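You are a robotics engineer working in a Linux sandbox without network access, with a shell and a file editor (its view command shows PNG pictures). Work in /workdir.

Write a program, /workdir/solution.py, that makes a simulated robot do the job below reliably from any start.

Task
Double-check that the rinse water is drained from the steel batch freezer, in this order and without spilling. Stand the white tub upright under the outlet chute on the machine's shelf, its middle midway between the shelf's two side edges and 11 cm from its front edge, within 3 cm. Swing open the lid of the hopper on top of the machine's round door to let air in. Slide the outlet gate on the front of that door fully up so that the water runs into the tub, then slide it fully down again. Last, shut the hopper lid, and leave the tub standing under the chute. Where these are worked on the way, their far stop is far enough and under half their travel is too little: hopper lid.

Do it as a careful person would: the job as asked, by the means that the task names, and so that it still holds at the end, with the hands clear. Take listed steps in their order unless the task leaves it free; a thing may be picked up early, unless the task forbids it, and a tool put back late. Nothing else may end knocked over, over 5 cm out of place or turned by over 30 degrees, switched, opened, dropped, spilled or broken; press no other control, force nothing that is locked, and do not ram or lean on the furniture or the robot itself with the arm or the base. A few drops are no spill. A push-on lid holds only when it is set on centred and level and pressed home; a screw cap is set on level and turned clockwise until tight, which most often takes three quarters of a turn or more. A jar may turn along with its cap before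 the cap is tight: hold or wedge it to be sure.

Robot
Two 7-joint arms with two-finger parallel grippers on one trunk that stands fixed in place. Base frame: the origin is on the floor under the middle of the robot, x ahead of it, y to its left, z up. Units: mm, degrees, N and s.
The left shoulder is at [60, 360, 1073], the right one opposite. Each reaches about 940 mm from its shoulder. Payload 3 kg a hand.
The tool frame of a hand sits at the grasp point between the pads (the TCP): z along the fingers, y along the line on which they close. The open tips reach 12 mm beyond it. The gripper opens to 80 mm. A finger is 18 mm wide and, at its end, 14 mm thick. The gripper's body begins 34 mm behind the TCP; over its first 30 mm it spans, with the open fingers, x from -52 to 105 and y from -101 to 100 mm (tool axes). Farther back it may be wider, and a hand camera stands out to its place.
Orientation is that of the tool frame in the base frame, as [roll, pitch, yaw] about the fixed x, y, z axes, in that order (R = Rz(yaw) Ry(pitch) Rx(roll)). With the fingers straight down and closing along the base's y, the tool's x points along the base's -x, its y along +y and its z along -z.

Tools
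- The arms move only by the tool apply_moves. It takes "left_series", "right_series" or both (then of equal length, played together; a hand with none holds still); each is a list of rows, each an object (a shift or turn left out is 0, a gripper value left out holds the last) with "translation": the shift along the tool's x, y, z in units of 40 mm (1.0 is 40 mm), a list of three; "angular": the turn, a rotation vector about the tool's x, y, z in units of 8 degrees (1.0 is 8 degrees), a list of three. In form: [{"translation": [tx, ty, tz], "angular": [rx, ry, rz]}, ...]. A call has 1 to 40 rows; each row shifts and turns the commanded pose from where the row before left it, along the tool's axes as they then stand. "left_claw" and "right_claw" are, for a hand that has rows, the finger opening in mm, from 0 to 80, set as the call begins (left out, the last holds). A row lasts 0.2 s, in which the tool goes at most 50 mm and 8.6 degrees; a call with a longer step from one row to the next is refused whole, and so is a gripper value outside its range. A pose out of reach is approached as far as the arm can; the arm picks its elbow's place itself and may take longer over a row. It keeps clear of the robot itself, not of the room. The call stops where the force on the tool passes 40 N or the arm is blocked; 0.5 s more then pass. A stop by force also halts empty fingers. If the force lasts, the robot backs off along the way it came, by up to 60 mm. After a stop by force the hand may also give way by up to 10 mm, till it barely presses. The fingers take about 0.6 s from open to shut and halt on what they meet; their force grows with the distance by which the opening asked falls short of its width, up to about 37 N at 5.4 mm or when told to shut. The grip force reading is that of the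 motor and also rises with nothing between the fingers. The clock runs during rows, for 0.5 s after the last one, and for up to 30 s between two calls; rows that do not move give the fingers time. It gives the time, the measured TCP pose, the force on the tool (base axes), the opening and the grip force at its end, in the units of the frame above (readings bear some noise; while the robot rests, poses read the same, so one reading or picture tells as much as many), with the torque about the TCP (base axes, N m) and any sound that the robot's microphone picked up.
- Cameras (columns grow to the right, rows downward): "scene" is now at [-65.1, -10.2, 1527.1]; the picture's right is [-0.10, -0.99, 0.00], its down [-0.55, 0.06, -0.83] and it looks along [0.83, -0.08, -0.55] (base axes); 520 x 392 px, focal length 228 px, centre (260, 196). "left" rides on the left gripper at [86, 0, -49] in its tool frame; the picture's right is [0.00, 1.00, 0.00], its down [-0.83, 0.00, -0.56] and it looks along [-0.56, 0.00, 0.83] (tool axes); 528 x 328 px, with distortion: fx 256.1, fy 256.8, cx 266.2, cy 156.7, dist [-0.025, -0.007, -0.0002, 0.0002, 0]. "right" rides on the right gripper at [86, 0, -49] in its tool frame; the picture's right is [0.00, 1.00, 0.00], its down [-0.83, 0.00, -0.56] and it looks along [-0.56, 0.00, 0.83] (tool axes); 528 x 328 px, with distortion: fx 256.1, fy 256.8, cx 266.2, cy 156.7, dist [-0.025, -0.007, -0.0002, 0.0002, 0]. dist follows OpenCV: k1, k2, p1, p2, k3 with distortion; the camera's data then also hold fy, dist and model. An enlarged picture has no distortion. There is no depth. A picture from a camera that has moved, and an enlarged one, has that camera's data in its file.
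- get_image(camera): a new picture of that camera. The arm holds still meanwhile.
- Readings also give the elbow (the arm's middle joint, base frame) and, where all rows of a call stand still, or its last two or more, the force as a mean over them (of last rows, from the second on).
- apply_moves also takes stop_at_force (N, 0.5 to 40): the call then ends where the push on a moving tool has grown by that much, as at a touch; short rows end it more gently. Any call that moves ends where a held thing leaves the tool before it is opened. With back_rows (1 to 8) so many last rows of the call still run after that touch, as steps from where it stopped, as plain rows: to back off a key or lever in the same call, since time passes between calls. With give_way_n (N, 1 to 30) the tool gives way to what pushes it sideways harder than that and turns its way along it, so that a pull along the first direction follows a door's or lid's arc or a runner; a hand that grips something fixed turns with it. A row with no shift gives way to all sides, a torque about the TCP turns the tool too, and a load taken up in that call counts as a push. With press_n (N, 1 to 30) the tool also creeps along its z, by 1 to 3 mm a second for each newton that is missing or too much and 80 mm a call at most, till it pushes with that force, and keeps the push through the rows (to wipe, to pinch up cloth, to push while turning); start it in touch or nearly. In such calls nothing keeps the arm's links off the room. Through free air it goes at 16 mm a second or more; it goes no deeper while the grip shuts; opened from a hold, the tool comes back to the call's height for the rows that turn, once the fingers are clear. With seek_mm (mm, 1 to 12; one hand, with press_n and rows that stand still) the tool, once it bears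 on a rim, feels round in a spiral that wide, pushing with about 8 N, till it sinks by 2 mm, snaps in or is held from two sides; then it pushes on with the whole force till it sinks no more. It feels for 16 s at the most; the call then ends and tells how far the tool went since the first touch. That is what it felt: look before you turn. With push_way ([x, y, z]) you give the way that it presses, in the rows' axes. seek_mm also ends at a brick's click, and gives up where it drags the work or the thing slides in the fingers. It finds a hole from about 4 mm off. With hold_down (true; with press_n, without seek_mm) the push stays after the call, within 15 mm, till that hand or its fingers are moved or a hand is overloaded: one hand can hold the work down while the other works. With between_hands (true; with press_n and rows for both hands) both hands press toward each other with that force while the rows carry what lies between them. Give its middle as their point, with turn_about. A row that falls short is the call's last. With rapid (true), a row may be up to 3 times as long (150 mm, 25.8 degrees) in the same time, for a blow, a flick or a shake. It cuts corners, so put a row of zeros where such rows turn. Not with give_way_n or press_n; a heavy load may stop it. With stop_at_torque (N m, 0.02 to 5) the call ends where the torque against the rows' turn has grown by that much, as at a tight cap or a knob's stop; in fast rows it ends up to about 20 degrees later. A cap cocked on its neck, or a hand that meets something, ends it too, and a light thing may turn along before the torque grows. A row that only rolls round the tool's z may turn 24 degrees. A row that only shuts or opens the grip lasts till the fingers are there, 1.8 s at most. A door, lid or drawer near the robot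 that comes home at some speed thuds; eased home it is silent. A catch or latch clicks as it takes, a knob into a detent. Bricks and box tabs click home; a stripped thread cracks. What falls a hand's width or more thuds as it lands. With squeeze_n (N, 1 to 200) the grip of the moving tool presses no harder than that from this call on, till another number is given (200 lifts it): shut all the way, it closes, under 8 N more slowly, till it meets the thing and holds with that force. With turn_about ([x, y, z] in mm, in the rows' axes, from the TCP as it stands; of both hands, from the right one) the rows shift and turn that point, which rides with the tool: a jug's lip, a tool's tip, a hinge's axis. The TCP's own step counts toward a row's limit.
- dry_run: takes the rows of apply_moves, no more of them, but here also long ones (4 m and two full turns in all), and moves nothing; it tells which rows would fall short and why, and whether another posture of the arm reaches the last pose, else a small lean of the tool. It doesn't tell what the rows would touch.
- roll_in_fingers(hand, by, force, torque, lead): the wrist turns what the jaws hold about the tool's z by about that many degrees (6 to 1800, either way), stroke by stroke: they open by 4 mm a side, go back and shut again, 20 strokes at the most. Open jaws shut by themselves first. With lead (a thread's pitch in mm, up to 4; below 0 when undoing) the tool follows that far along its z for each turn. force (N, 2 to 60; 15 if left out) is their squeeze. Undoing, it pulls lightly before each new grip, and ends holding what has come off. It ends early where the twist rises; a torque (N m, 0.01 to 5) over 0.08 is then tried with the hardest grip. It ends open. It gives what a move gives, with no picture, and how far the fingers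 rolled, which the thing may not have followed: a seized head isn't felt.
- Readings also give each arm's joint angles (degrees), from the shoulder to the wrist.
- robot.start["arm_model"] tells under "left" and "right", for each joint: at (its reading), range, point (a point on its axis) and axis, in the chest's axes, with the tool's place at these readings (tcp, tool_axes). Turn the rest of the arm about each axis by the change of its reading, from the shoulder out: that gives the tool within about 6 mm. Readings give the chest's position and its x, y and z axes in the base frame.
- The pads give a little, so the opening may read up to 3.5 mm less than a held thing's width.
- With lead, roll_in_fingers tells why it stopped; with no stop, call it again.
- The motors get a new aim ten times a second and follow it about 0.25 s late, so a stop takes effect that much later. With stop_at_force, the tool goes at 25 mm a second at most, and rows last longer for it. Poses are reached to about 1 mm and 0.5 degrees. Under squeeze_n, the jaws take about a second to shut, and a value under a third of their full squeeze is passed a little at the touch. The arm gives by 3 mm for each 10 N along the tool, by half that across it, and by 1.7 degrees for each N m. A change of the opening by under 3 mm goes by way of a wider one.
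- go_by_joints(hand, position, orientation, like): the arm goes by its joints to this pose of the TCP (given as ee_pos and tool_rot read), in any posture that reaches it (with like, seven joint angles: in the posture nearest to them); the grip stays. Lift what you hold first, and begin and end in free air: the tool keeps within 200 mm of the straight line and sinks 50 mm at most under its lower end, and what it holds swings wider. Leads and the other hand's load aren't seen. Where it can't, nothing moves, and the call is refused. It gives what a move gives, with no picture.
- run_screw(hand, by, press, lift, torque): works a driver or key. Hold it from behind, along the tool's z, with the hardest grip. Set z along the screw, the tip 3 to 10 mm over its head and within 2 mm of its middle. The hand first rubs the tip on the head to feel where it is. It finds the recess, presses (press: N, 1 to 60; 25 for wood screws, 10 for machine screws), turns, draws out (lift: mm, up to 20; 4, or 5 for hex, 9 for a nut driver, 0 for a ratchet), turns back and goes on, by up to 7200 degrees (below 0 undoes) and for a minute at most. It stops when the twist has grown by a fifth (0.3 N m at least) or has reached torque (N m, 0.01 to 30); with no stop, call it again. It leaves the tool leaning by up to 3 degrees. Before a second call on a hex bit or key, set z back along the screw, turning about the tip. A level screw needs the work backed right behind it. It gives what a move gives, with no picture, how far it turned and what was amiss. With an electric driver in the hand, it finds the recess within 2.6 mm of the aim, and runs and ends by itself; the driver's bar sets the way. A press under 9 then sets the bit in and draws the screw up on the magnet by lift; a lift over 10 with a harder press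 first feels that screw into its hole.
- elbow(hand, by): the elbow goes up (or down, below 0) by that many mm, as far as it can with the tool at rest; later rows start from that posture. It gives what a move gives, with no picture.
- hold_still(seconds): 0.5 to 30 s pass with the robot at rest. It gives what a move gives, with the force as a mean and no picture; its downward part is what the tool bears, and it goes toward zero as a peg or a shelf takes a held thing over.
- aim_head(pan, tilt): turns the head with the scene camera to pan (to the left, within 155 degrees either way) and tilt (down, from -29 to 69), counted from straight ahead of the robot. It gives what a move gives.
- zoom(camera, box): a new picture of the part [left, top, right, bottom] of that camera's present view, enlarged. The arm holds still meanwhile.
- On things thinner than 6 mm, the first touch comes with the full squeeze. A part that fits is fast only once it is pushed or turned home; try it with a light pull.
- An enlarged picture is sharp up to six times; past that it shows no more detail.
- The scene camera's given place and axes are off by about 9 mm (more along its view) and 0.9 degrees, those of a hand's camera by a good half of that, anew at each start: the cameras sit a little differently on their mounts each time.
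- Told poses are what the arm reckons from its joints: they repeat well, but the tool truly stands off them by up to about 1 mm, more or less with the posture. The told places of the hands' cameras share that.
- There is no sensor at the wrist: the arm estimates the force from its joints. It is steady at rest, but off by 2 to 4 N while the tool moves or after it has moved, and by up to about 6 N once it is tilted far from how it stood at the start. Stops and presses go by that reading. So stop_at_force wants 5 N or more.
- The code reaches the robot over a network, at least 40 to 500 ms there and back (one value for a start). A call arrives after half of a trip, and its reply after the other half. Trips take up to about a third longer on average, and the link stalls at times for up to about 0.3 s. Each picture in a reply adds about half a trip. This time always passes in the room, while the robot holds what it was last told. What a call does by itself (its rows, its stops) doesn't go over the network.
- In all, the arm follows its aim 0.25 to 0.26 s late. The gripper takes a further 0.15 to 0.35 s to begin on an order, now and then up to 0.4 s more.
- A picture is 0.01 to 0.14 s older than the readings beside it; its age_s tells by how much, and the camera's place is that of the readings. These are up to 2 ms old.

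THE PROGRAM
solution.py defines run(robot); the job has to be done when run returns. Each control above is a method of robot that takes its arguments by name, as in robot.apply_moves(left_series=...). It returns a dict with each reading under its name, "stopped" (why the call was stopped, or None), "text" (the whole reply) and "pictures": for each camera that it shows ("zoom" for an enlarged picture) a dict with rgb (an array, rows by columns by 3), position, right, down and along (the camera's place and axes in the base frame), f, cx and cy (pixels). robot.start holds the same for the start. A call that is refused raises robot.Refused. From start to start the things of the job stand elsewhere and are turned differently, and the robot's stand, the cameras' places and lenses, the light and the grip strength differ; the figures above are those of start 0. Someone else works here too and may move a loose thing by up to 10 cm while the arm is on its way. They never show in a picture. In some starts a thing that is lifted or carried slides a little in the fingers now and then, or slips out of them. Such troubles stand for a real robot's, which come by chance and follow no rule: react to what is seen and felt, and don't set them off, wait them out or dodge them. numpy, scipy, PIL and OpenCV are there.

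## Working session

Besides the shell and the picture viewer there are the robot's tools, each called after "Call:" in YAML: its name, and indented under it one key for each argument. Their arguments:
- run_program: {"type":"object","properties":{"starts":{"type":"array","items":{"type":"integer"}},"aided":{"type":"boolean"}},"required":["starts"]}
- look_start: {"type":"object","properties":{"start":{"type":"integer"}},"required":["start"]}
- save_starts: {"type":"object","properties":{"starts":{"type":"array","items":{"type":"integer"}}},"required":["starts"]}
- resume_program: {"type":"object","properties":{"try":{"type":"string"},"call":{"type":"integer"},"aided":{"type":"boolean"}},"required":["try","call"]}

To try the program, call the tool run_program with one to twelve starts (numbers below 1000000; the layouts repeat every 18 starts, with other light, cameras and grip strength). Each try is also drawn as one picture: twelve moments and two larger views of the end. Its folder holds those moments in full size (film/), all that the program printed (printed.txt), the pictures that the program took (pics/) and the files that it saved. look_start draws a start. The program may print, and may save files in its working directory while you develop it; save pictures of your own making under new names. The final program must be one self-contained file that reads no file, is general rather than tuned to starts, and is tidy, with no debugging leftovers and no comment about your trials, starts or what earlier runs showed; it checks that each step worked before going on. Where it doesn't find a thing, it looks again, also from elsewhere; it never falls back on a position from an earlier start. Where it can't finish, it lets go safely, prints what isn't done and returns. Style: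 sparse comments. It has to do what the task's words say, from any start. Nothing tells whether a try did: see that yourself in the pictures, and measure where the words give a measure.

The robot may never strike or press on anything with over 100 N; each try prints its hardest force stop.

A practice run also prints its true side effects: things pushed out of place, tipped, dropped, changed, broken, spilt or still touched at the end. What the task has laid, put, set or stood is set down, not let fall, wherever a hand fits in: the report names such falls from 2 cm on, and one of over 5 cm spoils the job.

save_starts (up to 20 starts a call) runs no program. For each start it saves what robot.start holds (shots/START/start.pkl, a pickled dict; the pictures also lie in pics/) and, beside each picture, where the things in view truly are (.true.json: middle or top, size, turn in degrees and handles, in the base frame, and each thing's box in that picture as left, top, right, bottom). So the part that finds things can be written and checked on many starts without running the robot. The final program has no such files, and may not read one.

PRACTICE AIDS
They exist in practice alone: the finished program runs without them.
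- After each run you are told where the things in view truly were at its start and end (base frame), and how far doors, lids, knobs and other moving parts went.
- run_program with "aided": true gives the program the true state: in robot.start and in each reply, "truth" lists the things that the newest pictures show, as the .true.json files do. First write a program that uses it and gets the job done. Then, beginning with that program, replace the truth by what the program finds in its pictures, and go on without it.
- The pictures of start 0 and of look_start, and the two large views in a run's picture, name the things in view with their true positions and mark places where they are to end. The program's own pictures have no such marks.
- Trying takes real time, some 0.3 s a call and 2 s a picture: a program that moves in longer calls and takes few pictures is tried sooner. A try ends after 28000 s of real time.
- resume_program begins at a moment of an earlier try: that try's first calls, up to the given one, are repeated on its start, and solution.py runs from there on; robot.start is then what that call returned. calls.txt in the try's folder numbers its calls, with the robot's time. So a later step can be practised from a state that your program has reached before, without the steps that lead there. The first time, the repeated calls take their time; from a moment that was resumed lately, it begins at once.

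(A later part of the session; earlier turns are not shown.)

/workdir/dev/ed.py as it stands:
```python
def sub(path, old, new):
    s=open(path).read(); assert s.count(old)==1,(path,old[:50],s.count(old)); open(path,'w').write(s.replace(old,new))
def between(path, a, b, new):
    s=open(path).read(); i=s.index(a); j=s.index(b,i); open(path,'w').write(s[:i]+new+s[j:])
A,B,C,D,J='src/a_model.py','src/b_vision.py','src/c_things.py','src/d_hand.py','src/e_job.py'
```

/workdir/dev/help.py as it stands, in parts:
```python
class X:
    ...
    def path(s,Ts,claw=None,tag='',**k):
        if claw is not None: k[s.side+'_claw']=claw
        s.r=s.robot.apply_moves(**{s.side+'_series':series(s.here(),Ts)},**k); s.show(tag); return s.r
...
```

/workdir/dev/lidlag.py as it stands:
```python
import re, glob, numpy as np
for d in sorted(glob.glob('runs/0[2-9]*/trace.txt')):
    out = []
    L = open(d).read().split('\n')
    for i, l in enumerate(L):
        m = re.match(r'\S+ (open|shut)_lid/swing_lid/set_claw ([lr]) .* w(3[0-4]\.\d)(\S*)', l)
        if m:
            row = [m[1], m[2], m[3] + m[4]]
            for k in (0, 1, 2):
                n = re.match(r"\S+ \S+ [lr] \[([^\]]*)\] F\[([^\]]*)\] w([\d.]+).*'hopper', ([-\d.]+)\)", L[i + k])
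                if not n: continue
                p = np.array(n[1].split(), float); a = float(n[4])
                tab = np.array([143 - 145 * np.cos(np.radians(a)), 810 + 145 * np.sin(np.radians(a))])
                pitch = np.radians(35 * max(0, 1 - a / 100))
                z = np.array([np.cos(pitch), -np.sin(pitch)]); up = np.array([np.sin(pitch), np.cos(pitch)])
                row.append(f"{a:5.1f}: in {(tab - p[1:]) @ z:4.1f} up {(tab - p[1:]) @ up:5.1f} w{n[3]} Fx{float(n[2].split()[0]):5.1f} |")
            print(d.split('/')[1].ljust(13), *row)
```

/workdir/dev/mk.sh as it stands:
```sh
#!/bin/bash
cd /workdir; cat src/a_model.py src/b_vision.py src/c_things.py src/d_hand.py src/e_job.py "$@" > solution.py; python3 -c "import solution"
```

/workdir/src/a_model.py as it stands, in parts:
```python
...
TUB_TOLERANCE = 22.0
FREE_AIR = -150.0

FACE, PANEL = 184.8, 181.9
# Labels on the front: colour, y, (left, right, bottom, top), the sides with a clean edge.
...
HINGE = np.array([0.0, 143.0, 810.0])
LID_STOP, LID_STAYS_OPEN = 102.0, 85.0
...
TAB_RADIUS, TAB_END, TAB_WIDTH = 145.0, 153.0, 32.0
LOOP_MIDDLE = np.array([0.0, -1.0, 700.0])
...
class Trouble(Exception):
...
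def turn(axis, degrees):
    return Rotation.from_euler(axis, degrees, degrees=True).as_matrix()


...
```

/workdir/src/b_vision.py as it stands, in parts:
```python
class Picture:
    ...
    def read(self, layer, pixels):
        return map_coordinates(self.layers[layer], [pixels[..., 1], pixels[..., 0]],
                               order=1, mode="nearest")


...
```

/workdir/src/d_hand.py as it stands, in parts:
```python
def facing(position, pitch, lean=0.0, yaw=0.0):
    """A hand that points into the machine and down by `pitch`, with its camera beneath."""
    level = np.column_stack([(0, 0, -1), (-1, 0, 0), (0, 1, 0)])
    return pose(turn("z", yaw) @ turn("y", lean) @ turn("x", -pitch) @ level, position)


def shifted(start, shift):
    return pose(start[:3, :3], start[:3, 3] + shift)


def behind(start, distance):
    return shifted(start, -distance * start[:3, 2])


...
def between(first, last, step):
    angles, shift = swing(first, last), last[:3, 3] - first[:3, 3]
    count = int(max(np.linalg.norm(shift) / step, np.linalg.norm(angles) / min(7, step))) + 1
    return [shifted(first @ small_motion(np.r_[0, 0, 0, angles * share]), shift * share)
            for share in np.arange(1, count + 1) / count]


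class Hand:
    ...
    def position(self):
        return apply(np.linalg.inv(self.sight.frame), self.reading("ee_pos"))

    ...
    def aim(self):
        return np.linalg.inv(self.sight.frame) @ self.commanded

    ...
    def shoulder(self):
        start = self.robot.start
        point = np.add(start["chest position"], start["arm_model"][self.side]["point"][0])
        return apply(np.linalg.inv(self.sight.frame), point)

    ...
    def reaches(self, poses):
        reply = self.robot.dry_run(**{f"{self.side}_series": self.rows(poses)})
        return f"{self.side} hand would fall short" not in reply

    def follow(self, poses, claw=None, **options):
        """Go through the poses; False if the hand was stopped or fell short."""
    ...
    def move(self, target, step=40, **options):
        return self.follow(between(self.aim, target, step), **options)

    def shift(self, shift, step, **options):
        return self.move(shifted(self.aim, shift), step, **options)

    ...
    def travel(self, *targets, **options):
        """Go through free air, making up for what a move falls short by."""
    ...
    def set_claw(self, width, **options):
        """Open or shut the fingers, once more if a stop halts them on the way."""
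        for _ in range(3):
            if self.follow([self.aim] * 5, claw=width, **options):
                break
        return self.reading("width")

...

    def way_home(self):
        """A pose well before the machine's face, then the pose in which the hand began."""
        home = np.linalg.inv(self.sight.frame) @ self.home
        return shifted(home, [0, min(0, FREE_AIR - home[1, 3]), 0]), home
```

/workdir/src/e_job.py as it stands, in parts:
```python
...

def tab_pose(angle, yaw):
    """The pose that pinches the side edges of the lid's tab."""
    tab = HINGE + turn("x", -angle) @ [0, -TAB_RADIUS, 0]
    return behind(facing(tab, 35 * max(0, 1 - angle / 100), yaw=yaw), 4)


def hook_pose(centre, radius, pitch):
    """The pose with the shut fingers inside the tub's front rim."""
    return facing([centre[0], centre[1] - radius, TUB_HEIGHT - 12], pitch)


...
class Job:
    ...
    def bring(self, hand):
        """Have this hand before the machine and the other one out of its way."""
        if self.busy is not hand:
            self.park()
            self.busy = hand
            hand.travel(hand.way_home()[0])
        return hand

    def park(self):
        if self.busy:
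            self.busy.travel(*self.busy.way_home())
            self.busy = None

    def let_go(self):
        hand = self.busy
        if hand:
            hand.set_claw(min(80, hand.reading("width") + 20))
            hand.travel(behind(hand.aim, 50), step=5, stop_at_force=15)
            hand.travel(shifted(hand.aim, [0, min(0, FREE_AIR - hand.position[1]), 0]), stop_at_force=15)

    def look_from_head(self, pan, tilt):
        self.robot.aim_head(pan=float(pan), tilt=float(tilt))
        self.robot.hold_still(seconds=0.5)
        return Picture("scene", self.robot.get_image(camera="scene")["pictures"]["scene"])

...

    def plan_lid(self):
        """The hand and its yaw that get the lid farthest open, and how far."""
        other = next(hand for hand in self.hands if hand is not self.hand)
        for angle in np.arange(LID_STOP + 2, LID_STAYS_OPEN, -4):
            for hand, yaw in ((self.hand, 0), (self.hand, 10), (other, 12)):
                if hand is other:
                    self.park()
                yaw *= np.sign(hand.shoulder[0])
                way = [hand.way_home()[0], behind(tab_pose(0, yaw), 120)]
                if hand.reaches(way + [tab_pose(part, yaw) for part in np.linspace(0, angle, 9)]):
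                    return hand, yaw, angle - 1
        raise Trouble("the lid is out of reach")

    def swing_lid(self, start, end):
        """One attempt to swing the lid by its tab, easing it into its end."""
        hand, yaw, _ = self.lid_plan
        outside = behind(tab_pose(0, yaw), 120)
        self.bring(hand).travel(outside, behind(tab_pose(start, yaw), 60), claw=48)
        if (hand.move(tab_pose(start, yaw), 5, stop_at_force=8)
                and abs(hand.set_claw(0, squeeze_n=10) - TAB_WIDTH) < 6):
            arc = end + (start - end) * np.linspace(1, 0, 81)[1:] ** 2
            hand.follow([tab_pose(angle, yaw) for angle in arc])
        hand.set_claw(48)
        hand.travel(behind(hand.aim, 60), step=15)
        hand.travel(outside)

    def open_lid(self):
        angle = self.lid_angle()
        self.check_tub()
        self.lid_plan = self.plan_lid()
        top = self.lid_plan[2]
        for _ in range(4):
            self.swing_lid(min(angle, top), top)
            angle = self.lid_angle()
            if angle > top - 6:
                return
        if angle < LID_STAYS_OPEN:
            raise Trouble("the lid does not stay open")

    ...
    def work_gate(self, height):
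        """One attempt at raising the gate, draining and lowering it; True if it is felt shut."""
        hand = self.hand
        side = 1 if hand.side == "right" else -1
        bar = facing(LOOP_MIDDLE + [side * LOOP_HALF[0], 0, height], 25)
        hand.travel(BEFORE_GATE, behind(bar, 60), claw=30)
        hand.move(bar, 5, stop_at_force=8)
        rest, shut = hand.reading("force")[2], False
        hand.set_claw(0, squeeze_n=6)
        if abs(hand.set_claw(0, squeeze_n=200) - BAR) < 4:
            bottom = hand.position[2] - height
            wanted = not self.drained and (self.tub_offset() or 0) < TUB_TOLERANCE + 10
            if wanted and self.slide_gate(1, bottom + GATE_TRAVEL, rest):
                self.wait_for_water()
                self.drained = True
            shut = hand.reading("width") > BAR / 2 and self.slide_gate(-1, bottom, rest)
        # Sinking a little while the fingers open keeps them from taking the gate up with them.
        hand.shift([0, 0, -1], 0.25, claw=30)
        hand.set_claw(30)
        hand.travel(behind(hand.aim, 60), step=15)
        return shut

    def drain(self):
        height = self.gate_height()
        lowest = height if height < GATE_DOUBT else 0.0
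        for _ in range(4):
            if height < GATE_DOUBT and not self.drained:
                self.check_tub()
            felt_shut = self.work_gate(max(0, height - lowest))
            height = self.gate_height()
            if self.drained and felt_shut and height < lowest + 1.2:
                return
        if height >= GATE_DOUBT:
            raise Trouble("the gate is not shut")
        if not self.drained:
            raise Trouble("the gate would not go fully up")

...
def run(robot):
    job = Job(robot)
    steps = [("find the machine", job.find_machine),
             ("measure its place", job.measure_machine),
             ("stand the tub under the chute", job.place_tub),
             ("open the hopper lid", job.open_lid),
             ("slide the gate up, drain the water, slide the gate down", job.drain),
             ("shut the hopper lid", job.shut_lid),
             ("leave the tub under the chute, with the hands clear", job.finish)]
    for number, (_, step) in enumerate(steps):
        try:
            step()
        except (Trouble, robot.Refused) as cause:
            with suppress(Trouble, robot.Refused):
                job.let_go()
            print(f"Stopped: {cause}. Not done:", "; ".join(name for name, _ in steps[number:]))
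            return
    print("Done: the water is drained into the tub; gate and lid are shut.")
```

Call:
resume_program:
  try: "030_start118"
  call: 3
  aided: true

```text
start 118: the program ran to its end; ended at 10 s after 15 calls; force stops 0; side effects: none; picture: runs/033_start118/film.png
truly, at the start (base frame, mm): short white ice cream tub middle [648.0, 48.0, 638.0], turned -163.0 degrees; batch freezer shelf top [660.0, -2.0, 530.0], turned -45.0 degrees; hopper lid middle [712.0, 50.0, 1340.0], turned to -0.0 degrees (shut 0.0, open 102.0); outlet gate middle [705.0, 43.0, 1074.0], slid to -0.0 (shut 0.0, open 62.0); upper left door latch middle [679.0, 189.0, 1229.0], turned to -0.0 degrees (shut 0.0, open 110.0); blue pack of wipes middle [739.0, 322.0, 1439.0], turned -35.0 degrees; model ice cream cone middle [764.0, 194.0, 1450.0], turned -45.0 degrees; lower left door latch middle [679.0, 189.0, 985.0], turned to -0.0 degrees (shut 0.0, open 110.0)
truly, at the end (base frame, mm): short white ice cream tub middle [648.0, 48.0, 638.0], turned -163.0 degrees; batch freezer shelf top [660.0, -2.0, 530.0], turned -45.0 degrees; hopper lid middle [712.0, 50.0, 1340.0], turned to -0.0 degrees (shut 0.0, open 102.0); outlet gate middle [705.0, 43.0, 1074.0], slid to -0.0 (shut 0.0, open 62.0); upper left door latch middle [679.0, 189.0, 1229.0], turned to -0.0 degrees (shut 0.0, open 110.0); blue pack of wipes middle [739.0, 322.0, 1439.0], turned -35.0 degrees; model ice cream cone middle [764.0, 194.0, 1450.0], turned -45.0 degrees; lower left door latch middle [679.0, 189.0, 985.0], turned to -0.0 degrees (shut 0.0, open 110.0)
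truly, parts that move: hopper lid turns from 0 (shut) to 102 (open) degrees: -0 at the start, -0 to -0 on the way, -0 at the end; outlet gate slides from 0 (shut) to 62 (open) mm: -0 at the start, -0 to -0 on the way, -0 at the end; upper left door latch turns from 0 (shut) to 110 (open) degrees: -0 at the start, -0 to -0 on the way, -0 at the end; lower left door latch turns from 0 (shut) to 110 (open) degrees: -0 at the start, -0 to -0 on the way, -0 at the end
[339.9, -359.8, 1305.7] [2.6, -45.6, -1.4, 123.7, -0.9, 101.7, 1.5]
0 -8 35 left hand would fall short: row 2, 3 (row 2: the arm is stretched; short by 33.0 mm and 5.0 degrees; another posture of the arm re
0 -8 28 left hand would fall short: row 2 (row 2: the arm is stretched; short by 12.0 mm and 2.0 degrees; another posture of the arm reach
0 -8 24 every row is in reach
0 -8 20 every row is in reach
0 -12 24 every row is in reach
0 -12 20 every row is in reach
0 0 20 every row is in reach
8 -8 35 left hand would fall short: row 2, 3, 8 (row 2: the arm is stretched; short by 44.0 mm and 7.0 degrees; another posture of the arm
8 -8 28 left hand would fall short: row 2, 3 (row 2: the arm is stretched; short by 23.0 mm and 4.0 degrees; another posture of the arm re
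8 -8 24 left hand would fall short: row 2 (row 2: the arm would meet the other arm; short by 19.0 mm and 3.0 degrees; another posture of t
8 -8 20 left hand would fall short: row 2 (row 2: the arm would meet the other arm; short by 20.0 mm and 4.0 degrees; another posture of t
8 -12 24 left hand would fall short: row 2 (row 2: the arm would meet the other arm; short by 19.0 mm and 3.0 degrees; another posture of t
8 -12 20 left hand would fall short: row 2 (row 2: the arm would meet the other arm; short by 20.0 mm and 4.0 degrees; another posture of t
8 0 20 left hand would fall short: row 2, 10, 11, 12, 13, 14, 15 (row 2: the arm would meet the other arm; short by 20.0 mm and 4.0 degre
```

```bash
cd /workdir && python3 - <<'EOF'
import sys; sys.path.insert(0,'dev')
from ed import *
between(J, 'def tab_pose(angle, yaw):', 'def hook_pose(', '''def tab_pose(angle, pitch, yaw):
    """The pose that pinches the side edges of the lid's tab; it yaws only as the lid rises."""
    tab = HINGE + turn("x", -angle) @ [0, -TAB_RADIUS, 0]
    share = np.clip(angle / 100, 0, 1)
    return behind(facing(tab, pitch * (1 - share), yaw=yaw * share), 4)


def before_tab(yaw):
    return behind(facing(HINGE - [0, TAB_RADIUS, 0], 35, yaw=yaw), 124)


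''')
between(J, '    def plan_lid(self):', '    def open_lid(self):', '''    def plan_lid(self):
        """The hand, with its pitch and yaw, that gets the lid farthest open, and how far."""
        other = next(hand for hand in self.hands if hand is not self.hand)
        for angle in np.arange(LID_STOP + 2, LID_STAYS_OPEN, -4):
            for hand, pitch, yaw in ((self.hand, 35, 0), (self.hand, 35, 10), (other, 20, 12)):
                if hand is other:
                    self.park()
                yaw *= np.sign(hand.shoulder[0])
                arc = [tab_pose(part, pitch, yaw) for part in np.linspace(0, angle, 9)]
                if hand.reaches([hand.way_home()[0], before_tab(yaw)] + arc):
                    return hand, pitch, yaw, angle - 1
        raise Trouble("the lid is out of reach")

    def swing_lid(self, start, end):
        """One attempt to swing the lid by its tab, easing it into its end."""
        hand, pitch, yaw, _ = self.lid_plan
        pinch = tab_pose(start, pitch, yaw)
        self.bring(hand).travel(before_tab(yaw), behind(pinch, 60), claw=48)
        if (hand.move(pinch, 5, stop_at_force=8)
                and abs(hand.set_claw(0, squeeze_n=10) - TAB_WIDTH) < 6):
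            arc = end + (start - end) * np.linspace(1, 0, 81)[1:] ** 2
            hand.follow([tab_pose(angle, pitch, yaw) for angle in arc])
        hand.set_claw(48)
        hand.travel(behind(hand.aim, 60), step=15)
        hand.travel(before_tab(yaw))

''')
s = open(J).read().replace('self.lid_plan[2]', 'self.lid_plan[-1]'); open(J, 'w').write(s)
sub(J, '''        # Sinking a little while the fingers open keeps them from taking the gate up with them.
        hand.shift([0, 0, -1], 0.25, claw=30)
        hand.set_claw(30)
''', '''        hand.set_claw(30)
        # The inner finger has to be midway up the loop to come out freely.
        hand.shift([0, 0, max(hand.position[2], LOOP_MIDDLE[2]) - hand.aim[2, 3]], 4)
''')
sub(J, 'height < lowest + 1.2', 'height < lowest + 0.6')
sub(J, '''    def look_from_head(''', '''    def attempt(self, step):
        """Do a step; if it fails, let go and give the reason."""
        try:
            step()
        except (Trouble, self.robot.Refused) as cause:
            with suppress(Trouble, self.robot.Refused):
                self.let_go()
            return f"Stopped: {cause}."
        return None

    def look_from_head(''')
between(J, '        try:\n            step()\n        except (Trouble, robot.Refused)', '    print("Done:', '''        failure = job.attempt(step) and job.attempt(step)
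        if failure:
            print(failure, "Not done:", "; ".join(name for name, _ in steps[number:]))
            return
''')
between(D, '    def way_home(self):', '\n\n\n' if '\n\n\n' in open(D).read().split('def way_home')[1] else '), home', '''    def way_home(self):
        """A pose well before the machine's face, then a resting pose near the trunk."""
        to_machine = np.linalg.inv(self.sight.frame)
        home = to_machine @ self.home
        rest = to_machine @ shifted(self.home, [min(0, REST_AHEAD - self.home[0, 3]), 0, 0])
        return shifted(home, [0, min(0, FREE_AIR - home[1, 3]), 0]), rest''')
sub(A, 'FREE_AIR = -150.0\n', 'FREE_AIR = -150.0\nREST_AHEAD = 340.0  # base frame\n')
EOF
tail -12 src/d_hand.py; tail -22 src/e_job.py
```

```text
        right = np.cross((0, 0, 1), along) / np.linalg.norm(along[:2])
        axes = np.column_stack([right, np.cross(along, right), along]) @ turn("z", roll)
        return pose(axes, eye) @ np.linalg.inv(self.lens)

    def way_home(self):
        """A pose well before the machine's face, then a resting pose near the trunk."""
        to_machine = np.linalg.inv(self.sight.frame)
        home = to_machine @ self.home
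        rest = to_machine @ shifted(self.home, [min(0, REST_AHEAD - self.home[0, 3]), 0, 0])
        return shifted(home, [0, min(0, FREE_AIR - home[1, 3]), 0]), rest



    def finish(self):
        self.park()
        self.check_tub()
        self.park()


def run(robot):
    job = Job(robot)
    steps = [("find the machine", job.find_machine),
             ("measure its place", job.measure_machine),
             ("stand the tub under the chute", job.place_tub),
             ("open the hopper lid", job.open_lid),
             ("slide the gate up, drain the water, slide the gate down", job.drain),
             ("shut the hopper lid", job.shut_lid),
             ("leave the tub under the chute, with the hands clear", job.finish)]
    for number, (_, step) in enumerate(steps):
        failure = job.attempt(step) and job.attempt(step)
        if failure:
            print(failure, "Not done:", "; ".join(name for name, _ in steps[number:]))
            return
    print("Done: the water is drained into the tub; gate and lid are shut.")
```

```bash
cd /workdir && dev/mk.sh dev/wrap.py && wc -l solution.py
```

```text
818 solution.py
```

Call:
run_program:
  starts: [113,114,117,118,111,122]
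  aided: true

```text
start 113: the program ran to its end; ended at 229 s after 120 calls; force stops 0; side effects: none; picture: runs/034_start113/film.png
truly, at the start (base frame, mm): short white ice cream tub middle [624.0, 11.0, 638.0], turned 55.0 degrees; batch freezer shelf top [624.0, -37.0, 530.0], turned -45.0 degrees; hopper lid middle [677.0, 15.0, 1340.0], turned to -0.0 degrees (shut 0.0, open 102.0); outlet gate middle [670.0, 8.0, 1074.0], slid to -0.0 (shut 0.0, open 62.0); blue pack of wipes middle [692.0, 334.0, 1439.0], turned -35.0 degrees; upper left door latch middle [643.0, 154.0, 1229.0], turned to -0.0 degrees (shut 0.0, open 110.0); model ice cream cone middle [717.0, 206.0, 1450.0], turned -45.0 degrees; upper right door latch middle [815.0, -19.0, 1229.0], turned to 0.0 degrees (shut 0.0, open 110.0); lower left door latch middle [643.0, 154.0, 985.0], turned to -0.0 degrees (shut 0.0, open 110.0)
truly, at the end (base frame, mm): short white ice cream tub middle [595.0, -69.0, 638.0], turned 60.0 degrees; batch freezer shelf top [624.0, -37.0, 530.0], turned -45.0 degrees; hopper lid middle [677.0, 14.0, 1340.0], turned to -0.0 degrees (shut 0.0, open 102.0); outlet gate middle [670.0, 7.0, 1074.0], slid to -0.0 (shut 0.0, open 62.0); blue pack of wipes middle [692.0, 334.0, 1439.0], turned -35.0 degrees; upper left door latch middle [643.0, 154.0, 1229.0], turned to -0.0 degrees (shut 0.0, open 110.0); model ice cream cone middle [717.0, 206.0, 1450.0], turned -45.0 degrees; lower left door latch middle [643.0, 154.0, 985.0], turned to -0.0 degrees (shut 0.0, open 110.0)
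truly, parts that move: hopper lid turns from 0 (shut) to 102 (open) degrees: -0 at the start, -0 to 102 on the way, -0 at the end; outlet gate slides from 0 (shut) to 62 (open) mm: -0 at the start, -0 to 62 on the way, -0 at the end; upper left door latch turns from 0 (shut) to 110 (open) degrees: -0 at the start, -0 to -0 on the way, -0 at the end; upper right door latch turns from 0 (shut) to 110 (open) degrees: 0 at the start, 0 to 0 on the way, 0 at the end; lower left door latch turns from 0 (shut) to 110 (open) degrees: -0 at the start, -0 to -0 on the way, -0 at the end; barrel door turns from 0 (shut) to 100 (open) degrees: 0 at the start, 0 to 0.4 on the way, 0.3 at the end; cold key slides from 0 (shut) to 2 (open) mm: -0 at the start, -0 to -0 on the way, -0 at the end; faster key slides from 0 (shut) to 2 (open) mm: -0 at the start, -0 to -0 on the way, -0 at the end
Done: the water is drained into the tub; gate and lid are shut.
err [ 1.1  1.1 -0.8] -0.14 1.0

start 114: the program ran to its end; ended at 241 s after 139 calls; force stops 0; side effects: none; picture: runs/034_start114/film.png
truly, at the start (base frame, mm): short white ice cream tub middle [600.0, 25.0, 638.0], turned 96.0 degrees; batch freezer shelf top [624.0, -37.0, 530.0], turned -45.0 degrees; hopper lid middle [677.0, 15.0, 1340.0], turned to -0.0 degrees (shut 0.0, open 102.0); outlet gate middle [670.0, 8.0, 1074.0], slid to -0.0 (shut 0.0, open 62.0); blue pack of wipes middle [691.0, 333.0, 1439.0], turned -35.0 degrees; upper left door latch middle [643.0, 154.0, 1229.0], turned to -0.0 degrees (shut 0.0, open 110.0); model ice cream cone middle [716.0, 206.0, 1450.0], turned -45.0 degrees; upper right door latch middle [815.0, -19.0, 1229.0], turned to 0.0 degrees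 (shut 0.0, open 110.0); lower left door latch middle [643.0, 154.0, 985.0], turned to -0.0 degrees (shut 0.0, open 110.0)
truly, at the end (base frame, mm): short white ice cream tub middle [592.0, -68.0, 638.0], turned 102.0 degrees; batch freezer shelf top [624.0, -37.0, 530.0], turned -45.0 degrees; hopper lid middle [676.0, 14.0, 1340.0], turned to -0.0 degrees (shut 0.0, open 102.0); outlet gate middle [670.0, 7.0, 1074.0], slid to -0.0 (shut 0.0, open 62.0); blue pack of wipes middle [691.0, 333.0, 1439.0], turned -35.0 degrees; upper left door latch middle [643.0, 154.0, 1229.0], turned to -0.0 degrees (shut 0.0, open 110.0); model ice cream cone middle [716.0, 206.0, 1450.0], turned -45.0 degrees; lower left door latch middle [643.0, 154.0, 985.0], turned to -0.0 degrees (shut 0.0, open 110.0)
truly, parts that move: hopper lid turns from 0 (shut) to 102 (open) degrees: -0 at the start, -0 to 102 on the way, -0 at the end; outlet gate slides from 0 (shut) to 62 (open) mm: -0 at the start, -0 to 62 on the way, -0 at the end; upper left door latch turns from 0 (shut) to 110 (open) degrees: -0 at the start, -0 to -0 on the way, -0 at the end; upper right door latch turns from 0 (shut) to 110 (open) degrees: 0 at the start, 0 to 0 on the way, 0 at the end; lower left door latch turns from 0 (shut) to 110 (open) degrees: -0 at the start, -0 to -0 on the way, -0 at the end; barrel door turns from 0 (shut) to 100 (open) degrees: 0 at the start, 0 to 0.6 on the way, 0.4 at the end; cold key slides from 0 (shut) to 2 (open) mm: -0 at the start, -0 to -0 on the way, -0 at the end; faster key slides from 0 (shut) to 2 (open) mm: -0 at the start, -0 to -0 on the way, -0 at the end
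Done: the water is drained into the tub; gate and lid are shut.
err [ 1.5 -0.1  0.2] 0.12 1.1

start 117: the program ran to its end; ended at 257 s after 123 calls; force stops 0; side effects: none; picture: runs/034_start117/film.png
truly, at the start (base frame, mm): short white ice cream tub middle [615.0, 48.0, 638.0], turned 107.0 degrees; batch freezer shelf top [624.0, -37.0, 530.0], turned -45.0 degrees; hopper lid middle [677.0, 15.0, 1340.0], turned to -0.0 degrees (shut 0.0, open 102.0); outlet gate middle [670.0, 8.0, 1074.0], slid to -0.0 (shut 0.0, open 62.0); upper left door latch middle [643.0, 154.0, 1229.0], turned to -0.0 degrees (shut 0.0, open 110.0); blue pack of wipes middle [716.0, 274.0, 1439.0], turned -35.0 degrees; model ice cream cone middle [742.0, 146.0, 1450.0], turned -45.0 degrees; upper right door latch middle [815.0, -19.0, 1229.0], turned to 0.0 degrees (shut 0.0, open 110.0); lower left door latch middle [643.0, 154.0, 985.0], turned to -0.0 degrees (shut 0.0, open 110.0)
truly, at the end (base frame, mm): short white ice cream tub middle [587.0, -70.0, 638.0], turned 117.0 degrees; batch freezer shelf top [624.0, -37.0, 530.0], turned -45.0 degrees; hopper lid middle [677.0, 15.0, 1340.0], turned to -0.0 degrees (shut 0.0, open 102.0); outlet gate middle [670.0, 8.0, 1074.0], slid to -0.0 (shut 0.0, open 62.0); upper left door latch middle [643.0, 154.0, 1229.0], turned to -0.0 degrees (shut 0.0, open 110.0); blue pack of wipes middle [716.0, 274.0, 1439.0], turned -35.0 degrees; model ice cream cone middle [742.0, 146.0, 1450.0], turned -45.0 degrees; lower left door latch middle [643.0, 154.0, 985.0], turned to -0.0 degrees (shut 0.0, open 110.0)
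truly, parts that move: hopper lid turns from 0 (shut) to 102 (open) degrees: -0 at the start, -0 to 102 on the way, -0 at the end; outlet gate slides from 0 (shut) to 62 (open) mm: -0 at the start, -0 to 62 on the way, -0 at the end; upper left door latch turns from 0 (shut) to 110 (open) degrees: -0 at the start, -0 to -0 on the way, -0 at the end; upper right door latch turns from 0 (shut) to 110 (open) degrees: 0 at the start, 0 to 0 on the way, 0 at the end; lower left door latch turns from 0 (shut) to 110 (open) degrees: -0 at the start, -0 to -0 on the way, -0 at the end; barrel door turns from 0 (shut) to 100 (open) degrees: 0 at the start, 0 to 0 on the way, -0 at the end; cold key slides from 0 (shut) to 2 (open) mm: -0 at the start, -0 to -0 on the way, -0 at the end; faster key slides from 0 (shut) to 2 (open) mm: -0 at the start, -0 to -0 on the way, -0 at the end
Done: the water is drained into the tub; gate and lid are shut.
err [ 0.6 -0.2  0.5] -0.12 1.1

start 118: the program ran to its end; ended at 291 s after 157 calls; force stops 1, the hardest at 40 N; side effects: none; picture: runs/034_start118/film.png
truly, at the start (base frame, mm): short white ice cream tub middle [648.0, 48.0, 638.0], turned -163.0 degrees; batch freezer shelf top [660.0, -2.0, 530.0], turned -45.0 degrees; hopper lid middle [712.0, 50.0, 1340.0], turned to -0.0 degrees (shut 0.0, open 102.0); outlet gate middle [705.0, 43.0, 1074.0], slid to -0.0 (shut 0.0, open 62.0); upper left door latch middle [679.0, 189.0, 1229.0], turned to -0.0 degrees (shut 0.0, open 110.0); blue pack of wipes middle [739.0, 322.0, 1439.0], turned -35.0 degrees; model ice cream cone middle [764.0, 194.0, 1450.0], turned -45.0 degrees; lower left door latch middle [679.0, 189.0, 985.0], turned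 to -0.0 degrees (shut 0.0, open 110.0)
truly, at the end (base frame, mm): short white ice cream tub middle [632.0, -33.0, 638.0], turned -154.0 degrees; batch freezer shelf top [660.0, -2.0, 530.0], turned -45.0 degrees; hopper lid middle [711.0, 48.0, 1340.0], turned to -0.0 degrees (shut 0.0, open 102.0); outlet gate middle [705.0, 41.0, 1074.0], slid to -0.0 (shut 0.0, open 62.0); upper left door latch middle [679.0, 189.0, 1229.0], turned to -0.0 degrees (shut 0.0, open 110.0); blue pack of wipes middle [739.0, 322.0, 1439.0], turned -35.0 degrees
truly, parts that move: hopper lid turns from 0 (shut) to 102 (open) degrees: -0 at the start, -0 to 102 on the way, -0 at the end; outlet gate slides from 0 (shut) to 62 (open) mm: -0 at the start, -0 to 62 on the way, -0 at the end; upper left door latch turns from 0 (shut) to 110 (open) degrees: -0 at the start, -0 to -0 on the way, -0 at the end; lower left door latch turns from 0 (shut) to 110 (open) degrees: -0 at the start, -0 to -0 on the way, -0 at the end; barrel door turns from 0 (shut) to 100 (open) degrees: 0 at the start, 0 to 0.8 on the way, 0.8 at the end; cold key slides from 0 (shut) to 2 (open) mm: -0 at the start, -0 to -0 on the way, -0 at the end; faster key slides from 0 (shut) to 2 (open) mm: -0 at the start, -0 to -0 on the way, -0 at the end; green start key slides from 0 (shut) to 2 (open) mm: -0 at the start, -0 to -0 on the way, -0 at the end
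STOP 114.3 attempt/open_lid/swing_lid l [ -6.  161.9 953.1] F[-10.  -10.3  -3.1] w26.6/6.0 q[-108  -44   96   62  -25   43   66] stopped in row 37 (left hand): the force on the tool passed its limit at 40 
STOP 266.2 attempt/shut_lid/swing_lid l [  2.9   9.6 875.3] F[-1.6 -3.8 -1.5] w23.7/0.0 q[-93 -47  98  61 -21  71  69] stopped in row 40 (left hand): the held thing left the tool; the commanded pose is now
Done: the water is drained into the tub; gate and lid are shut.
err [ 1.1 -0.5 -0.4] 0.08 1.0

start 111: the program ran to its end; ended at 308 s after 145 calls; force stops 0; side effects: none; picture: runs/034_start111/film.png
truly, at the start (base frame, mm): short white ice cream tub middle [682.0, -30.0, 638.0], turned -20.0 degrees; batch freezer shelf top [695.0, -108.0, 530.0], turned -45.0 degrees; hopper lid middle [748.0, -56.0, 1340.0], turned to -0.0 degrees (shut 0.0, open 102.0); outlet gate middle [741.0, -63.0, 1074.0], slid to -0.0 (shut 0.0, open 62.0); blue pack of wipes middle [783.0, 207.0, 1439.0], turned -35.0 degrees; upper left door latch middle [714.0, 83.0, 1229.0], turned to -0.0 degrees (shut 0.0, open 110.0)
truly, at the end (base frame, mm): short white ice cream tub middle [663.0, -139.0, 638.0], turned -15.0 degrees; batch freezer shelf top [695.0, -108.0, 530.0], turned -45.0 degrees; hopper lid middle [747.0, -56.0, 1340.0], turned to -0.0 degrees (shut 0.0, open 102.0); outlet gate middle [741.0, -63.0, 1074.0], slid to -0.0 (shut 0.0, open 62.0); blue pack of wipes middle [783.0, 207.0, 1439.0], turned -35.0 degrees; upper left door latch middle [714.0, 83.0, 1229.0], turned to -0.0 degrees (shut 0.0, open 110.0)
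truly, parts that move: hopper lid turns from 0 (shut) to 102 (open) degrees: -0 at the start, -0 to 102 on the way, -0 at the end; outlet gate slides from 0 (shut) to 62 (open) mm: -0 at the start, -0 to 62 on the way, -0 at the end; upper left door latch turns from 0 (shut) to 110 (open) degrees: -0 at the start, -0 to -0 on the way, -0 at the end; barrel door turns from 0 (shut) to 100 (open) degrees: 0 at the start, 0 to 0.3 on the way, 0.1 at the end; cold key slides from 0 (shut) to 2 (open) mm: -0 at the start, -0 to -0 on the way, -0 at the end; faster key slides from 0 (shut) to 2 (open) mm: -0 at the start, -0 to -0 on the way, -0 at the end; green start key slides from 0 (shut) to 2 (open) mm: -0 at the start, -0 to -0 on the way, -0 at the end; temperature key slides from 0 (shut) to 2 (open) mm: -0 at the start, -0 to -0 on the way, -0 at the end
Done: the water is drained into the tub; gate and lid are shut.
err [-0.   1.9 -1.1] -0.06 1.1

start 122: the program ran to its end; ended at 221 s after 128 calls; force stops 0; side effects: none; picture: runs/034_start122/film.png
truly, at the start (base frame, mm): short white ice cream tub middle [651.0, 11.0, 638.0], turned 107.0 degrees; hopper lid middle [651.0, -40.0, 1340.0], turned to -0.0 degrees (shut 0.0, open 102.0); outlet gate middle [645.0, -34.0, 1074.0], slid to -0.0 (shut 0.0, open 62.0); upper right door latch middle [618.0, -179.0, 1229.0], turned to 0.0 degrees (shut 0.0, open 110.0)
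truly, at the end (base frame, mm): short white ice cream tub middle [562.0, 53.0, 638.0], turned 96.0 degrees; hopper lid middle [651.0, -40.0, 1340.0], turned to -0.0 degrees (shut 0.0, open 102.0); outlet gate middle [644.0, -34.0, 1074.0], slid to -0.0 (shut 0.0, open 62.0); upper right door latch middle [618.0, -179.0, 1229.0], turned to 0.0 degrees (shut 0.0, open 110.0)
truly, parts that move: hopper lid turns from 0 (shut) to 102 (open) degrees: -0 at the start, -0 to 102 on the way, -0 at the end; outlet gate slides from 0 (shut) to 62 (open) mm: -0 at the start, -0 to 62 on the way, -0 at the end; upper right door latch turns from 0 (shut) to 110 (open) degrees: 0 at the start, 0 to 0 on the way, 0 at the end; barrel door turns from 0 (shut) to 100 (open) degrees: 0 at the start, 0 to 0.1 on the way, 0.1 at the end; upper left door latch turns from 0 (shut) to 110 (open) degrees: -0 at the start, -0 to -0 on the way, -0 at the end; slower key slides from 0 (shut) to 2 (open) mm: -0 at the start, -0 to -0 on the way, -0 at the end; temperature key slides from 0 (shut) to 2 (open) mm: -0 at the start, -0 to -0 on the way, -0 at the end; faster key slides from 0 (shut) to 2 (open) mm: -0 at the start, -0 to -0 on the way, -0 at the end
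Done: the water is drained into the tub; gate and lid are shut.
err [-0.7  0.8 -1. ] 0.0 1.1
```

```bash
cd /workdir && grep -n "swing_lid" runs/034_start118/trace.txt | sed -e 's/\[(array.*//' -e "s/, ('outlet.*//" | cut -c1-230; sed -i 's/(open|shut)_lid/(?:attempt\/)?(open|shut)_lid/' dev/lidlag.py; python3 dev/lidlag.py | grep ^034; for s in 114 111 118; do echo == $s; grep "drain" runs/034_start$s/trace.txt | grep -v "slide_gate\|water\|hold_still\|pic" | sed -e 's/q\[[^]]*\]//' -e 's/\[(array.*//' -e "s/('hopper', 102.0), //" -e 's/attempt.drain.//' | sed -n '7,30p' | cut -c1-160; done
```

```text
58:86.7 attempt/open_lid/swing_lid/bring l [-403.3 -151.5  775.9] F[-1.5  0.2 -0.5] w79.9/0.0 q[  5 -50  18 123  14 105  21]   [('hopper', -0.0)
59:89.8 attempt/open_lid/swing_lid l [ -19.  -101.3  880.7] F[-0.7 -3.  -0.6] w48.1/0.1 q[-87 -38 105  55 -12  86  62]   [('hopper', -0.0)
60:91.1 attempt/open_lid/swing_lid l [  1.7 -62.1 832. ] F[-0.8 -4.5 -0.9] w48.1/0.1 q[-90 -49 100  58 -17  82  73]   [('hopper', -0.0)
61:94.4 attempt/open_lid/swing_lid l [  1.4  -6.3 811.2] F[-2.1 -4.7  0.1] w48.1/0.1 q[-90 -47 101  66 -19  74  74]   [('hopper', -0.0)
62:97.5 attempt/open_lid/swing_lid/set_claw l [  0.1  -6.1 811.8] F[-6.5 -5.7  0. ] w31.8/10.0 q[-90 -47 100  66 -19  75  74]   [('hopper', 0.2)
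63:106.3 attempt/open_lid/swing_lid l [ -1.9 108.8 950.4] F[-9.4 -4.7 -6.8] w32.2/8.6 q[-104  -44   98   58  -24   55   64]   [('hopper', 81.3)
64:114.3 attempt/open_lid/swing_lid l [ -6.  161.9 953.1] F[-10.  -10.3  -3.1] w26.6/6.0 q[-108  -44   96   62  -25   43   66] stopped in row 37 (left hand): the force on the tool passed its limit at 40 N (the readings are from af
65:116.6 attempt/open_lid/swing_lid/set_claw l [ -5.6 162.2 952.9] F[-1.3 -5.1 -0.7] w47.7/0.0 q[-108  -45   96   62  -25   43   66]   [('hopper', 102.0)
66:118.1 attempt/open_lid/swing_lid l [-16.  105.  952.5] F[-1.8 -5.1 -1.8] w47.7/0.1 q[-95 -44  89  71 -28  44  69]   [('hopper', 102.0)
67:120.0 attempt/open_lid/swing_lid l [-18.3 -99.7 879.5] F[ 0.2 -1.8 -0.5] w47.7/0.1 q[-86 -39 103  55 -10  85  62]   [('hopper', 102.0)
138:240.9 attempt/shut_lid/swing_lid/bring/park r [ 191.8 -316.3  775.2] F[-0.2  2.2 -1.2] w79.9/0.1 q[ 28  -7 -25  91  -3  95   2]   [('hopper', 102.0)
139:242.8 attempt/shut_lid/swing_lid/bring/park r [  26.2 -481.5  774.6] F[ 0.4  2.1 -0.2] w79.9/0.0 q[ 26 -48 -14 124 -11 103  15]   [('hopper', 102.0)
140:244.5 attempt/shut_lid/swing_lid/bring l [-401.8 -149.5  775.1] F[-0.8 -0.1  0.1] w47.7/0.1 q[  6 -50  18 123  14 105  21]   [('hopper', 102.0)
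141:248.2 attempt/shut_lid/swing_lid l [ -18.4 -100.8  879.5] F[-1.3 -3.5 -0.4] w47.7/0.1 q[-87 -38 104  55 -11  85  62]   [('hopper', 102.0)
142:250.9 attempt/shut_lid/swing_lid l [ -9.5 111.  950.5] F[-1.1 -5.2 -1.7] w47.7/0.0 q[-97 -44  91  69 -29  44  69]   [('hopper', 102.0)
143:254.4 attempt/shut_lid/swing_lid l [  2.5 169.4 950.6] F[-1.2 -6.  -1.3] w47.7/0.0 q[-111  -46   98   60  -24   42   66]   [('hopper', 102.0)
144:257.5 attempt/shut_lid/swing_lid/set_claw l [ -1.  171.4 951.8] F[-10.7  -5.4  -1.1] w32.2/9.9 q[-110  -45   97   60  -25   42   66]   [('hopper', 102.0)
145:266.2 attempt/shut_lid/swing_lid l [  2.9   9.6 875.3] F[-1.6 -3.8 -1.5] w23.7/0.0 q[-93 -47  98  61 -21  71  69] stopped in row 40 (left hand): the held thing left the tool; the commanded pose is now the measured one ['thud']
146:269.3 attempt/shut_lid/swing_lid/set_claw l [  3.    9.2 875.3] F[-1.3 -5.2 -0.2] w48.5/0.0 q[-93 -47  98  61 -21  71  69]   [('hopper', -0.0)
147:271.1 attempt/shut_lid/swing_lid l [ -0.2 -48.6 889.2] F[-1.4 -4.4 -0.5] w48.5/0.0 q[-91 -48  98  55 -20  78  68]   [('hopper', -0.0)
148:272.8 attempt/shut_lid/swing_lid l [ -19.7 -102.1  879.7] F[-0.9 -3.5 -0.3] w48.5/0.1 q[-85 -39 102  56 -10  85  62]   [('hopper', -0.0)
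034_start111  open r 32.0/7.0  -0.0: in  1.7 up  -0.2 w32.0 Fx  1.7 |  77.4: in  2.6 up   1.1 w32.0 Fx  0.4 | 102.0: in  1.4 up   0.4 w32.0 Fx  0.2 |
034_start111  shut r 32.0/9.8 102.0: in  3.1 up   2.0 w32.0 Fx  0.5 |  24.9: in  1.5 up   1.6 w32.0 Fx  3.9 |  -0.0: in  2.2 up   0.5 w32.0 Fx  4.7 |
034_start113  open r 31.9/10.4  -0.0: in  1.3 up  -0.3 w31.9 Fx -1.1 |  77.5: in  2.1 up   1.4 w31.9 Fx -3.3 | 102.0: in  2.0 up   0.7 w31.9 Fx -3.5 |
034_start113  shut r 31.9/9.7 102.0: in  2.1 up   1.2 w31.9 Fx -0.8 |  25.0: in  2.2 up  -0.0 w31.9 Fx  2.6 |  -0.0: in  2.1 up  -0.0 w31.9 Fx -0.4 |
034_start114  open r 31.9/8.0   0.0: in  5.7 up   1.5 w31.9 Fx -2.8 |  76.8: in  5.1 up  -0.4 w32.0 Fx -4.3 | 102.0: in  5.4 up   0.0 w31.9 Fx -4.7 |
034_start114  shut r 31.9/9.5 102.0: in  6.3 up   0.9 w31.9 Fx -4.2 |  25.2: in  5.5 up   2.5 w32.0 Fx  1.2 |  -0.0: in  4.9 up   2.4 w32.0 Fx -1.3 |
034_start117  open r 31.8/9.4  -0.0: in  2.5 up  -0.7 w31.8 Fx  3.2 |  77.3: in  2.3 up   0.1 w32.1 Fx  2.5 | 102.0: in  1.8 up   0.2 w31.8 Fx  2.9 |
034_start117  shut r 32.1/9.1 101.8: in  1.6 up   1.7 w32.1 Fx  4.7 |  24.4: in  1.1 up  -1.0 w32.1 Fx  4.9 |  -0.0: in  3.2 up  -1.1 w31.8 Fx  6.9 |
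034_start118  open l 31.8/10.0   0.2: in  4.1 up   1.3 w31.8 Fx -6.5 |  81.3: in 11.9 up   4.3 w32.2 Fx -9.4 | 102.0: in 11.2 up  -1.3 w26.6 Fx-10.0 |
034_start118  shut l 32.2/9.9 102.0: in  1.7 up   0.0 w32.2 Fx-10.7 |  -0.0: in 28.0 up -60.1 w23.7 Fx -1.6 |  -0.0: in 28.3 up -59.9 w48.5 Fx -1.3 |
034_start122  open l 31.9/9.0  -0.0: in  2.5 up   0.1 w31.9 Fx  2.1 |  77.2: in  2.6 up   0.6 w31.9 Fx  4.5 | 102.0: in  3.4 up   1.4 w31.9 Fx  3.0 |
034_start122  shut l 31.9/9.5 101.9: in  4.4 up   2.7 w31.9 Fx  1.9 |  23.6: in  1.9 up  -1.1 w31.9 Fx  4.4 |  -0.0: in  4.0 up  -0.6 w31.9 Fx  4.3 |
== 114
169.6 work_gate/set_claw r [ 61.8  -4.6 701.6] F[-2.7 -3.8 -1.4] w29.9/0.1    [('outlet', 1.5), ('barrel', 0.6)] 
170.8 work_gate r [ 60.8  -3.2 700.6] F[-3.1 -1.6 -2.3] w29.9/0.2    [('outlet', 1.5), ('barrel', 0.6)] 
172.9 work_gate r [ 61.4 -57.7 725.6] F[-0.6 -1.8 -0.6] w29.9/0.1    [('outlet', 1.5), ('barrel', 0.6)] 
174.6 gate_height r [   1.6 -132.4  758.3] F[-1.7 -3.3 -1.8] w80.0/0.0    [('outlet', 1.5), ('barrel', 0.6)] 
178.1 work_gate r [   2.1 -132.6  758.4] F[-2.4 -2.1 -2.3] w29.5/0.0    [('outlet', 1.5), ('barrel', 0.6)] 
179.4 work_gate r [ 61.4 -57.7 726.7] F[-3.3 -3.1 -1. ] w29.5/0.2    [('outlet', 1.5), ('barrel', 0.6)] 
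182.4 work_gate r [ 61.5  -3.4 701. ] F[-3.6 -4.2 -1.6] w29.5/0.2    [('outlet', 1.5), ('barrel', 0.6)] 
185.6 work_gate/set_claw r [ 61.3  -3.3 700.9] F[-2.1 -5.2 -1.9] w9.5/13.0    [('outlet', 1.4), ('barrel', 0.6)] 
187.2 work_gate/set_claw r [ 61.3  -3.3 700.8] F[-2.7 -4.5 -3. ] w9.0/29.1    [('outlet', 1.4), ('barrel', 0.6)] 
196.0 work_gate/set_claw r [ 61.7  -3.3 699.4] F[-2.8 -4.1 -1.4] w29.9/0.0    [('outlet', -0.0), ('barrel', 0.6)] 
196.8 work_gate r [ 61.4  -3.2 699.4] F[-1.6 -3.7 -1.6] w29.9/0.0    [('outlet', -0.0), ('barrel', 0.6)] 
198.3 work_gate r [ 61.3 -57.2 725.1] F[-3.7 -0.6 -2. ] w29.9/0.0    [('outlet', -0.0), ('barrel', 0.6)] 
199.5 gate_height r [   2.1 -131.6  757.7] F[-2.3 -3.3 -3. ] w80.0/0.0    [('outlet', -0.0), ('barrel', 0.6)] 
== 111
252.6 work_gate/set_claw r [ 60.   -1.1 699.4] F[-0.1 -2.1 -0.4] w29.7/0.2    [('outlet', 0.0), ('barrel', 0.3)] 
254.1 work_gate r [ 59.7  -1.  698.2] F[-0.1 -1.2  0. ] w29.7/0.1    [('outlet', 0.0), ('barrel', 0.3)] 
256.1 work_gate r [ 59.8 -54.6 724.5] F[-0.7 -1.6  0.4] w29.7/0.0    [('outlet', 0.0), ('barrel', 0.3)] 
258.1 gate_height r [  -0.6 -129.3  758.8] F[-0.4 -2.5 -1.2] w79.9/0.1    [('outlet', 0.0), ('barrel', 0.3)] 
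== 118
201.8 work_gate/set_claw r [ 60.5  -3.4 701.6] F[0.7 6.1 0.8] w30.0/0.0    [('outlet', 1.4), ('barrel', 0.4)] 
203.3 work_gate r [ 61.   -2.6 701.5] F[-2.3  4.3 -0.8] w30.0/0.1    [('outlet', 1.4), ('barrel', 0.4)] 
204.8 work_gate r [ 60.1 -57.4 726.8] F[-1.3  6.2  0.5] w30.0/0.0    [('outlet', 1.4), ('barrel', 0.4)] 
206.6 gate_height r [   1.  -132.3  758.7] F[-0.   6.2  0.2] w79.9/0.1    [('outlet', 1.4), ('barrel', 0.4)] 
209.7 work_gate r [   0.7 -131.9  758.9] F[-1.1  5.7 -0.4] w30.3/0.0    [('outlet', 1.4), ('barrel', 0.4)] 
211.0 work_gate r [ 60.2 -57.3 726.3] F[-1.3  6.   2.4] w30.3/0.2    [('outlet', 1.4), ('barrel', 0.4)] 
214.3 work_gate r [ 60.4  -2.7 701.7] F[-2.6  6.  -0.5] w30.3/0.1    [('outlet', 1.4), ('barrel', 0.4)] 
217.6 work_gate/set_claw r [ 60.5  -2.9 701.5] F[-0.5  6.9 -1.1] w9.6/7.2    [('outlet', 1.3), ('barrel', 0.4)] 
219.3 work_gate/set_claw r [ 60.5  -2.9 701.4] F[-1.8  3.5  0.3] w8.9/34.8    [('outlet', 1.2), ('barrel', 0.4)] 
228.8 work_gate/set_claw r [ 60.5  -2.8 700.1] F[-0.8  5.7  0.4] w30.0/0.0    [('outlet', -0.0), ('barrel', 0.4)] 
229.9 work_gate r [ 60.2  -2.7 699.7] F[-0.6  6.9  0.3] w30.0/0.1    [('outlet', -0.0), ('barrel', 0.4)] 
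231.5 work_gate r [ 60.  -57.  724.8] F[0.3 5.1 0.3] w30.0/0.1    [('outlet', -0.0), ('barrel', 0.4)] 
233.3 gate_height r [   0.7 -132.1  759.1] F[-1.6  6.6  1.1] w79.9/0.1    [('outlet', -0.0), ('barrel', 0.4)] 
```

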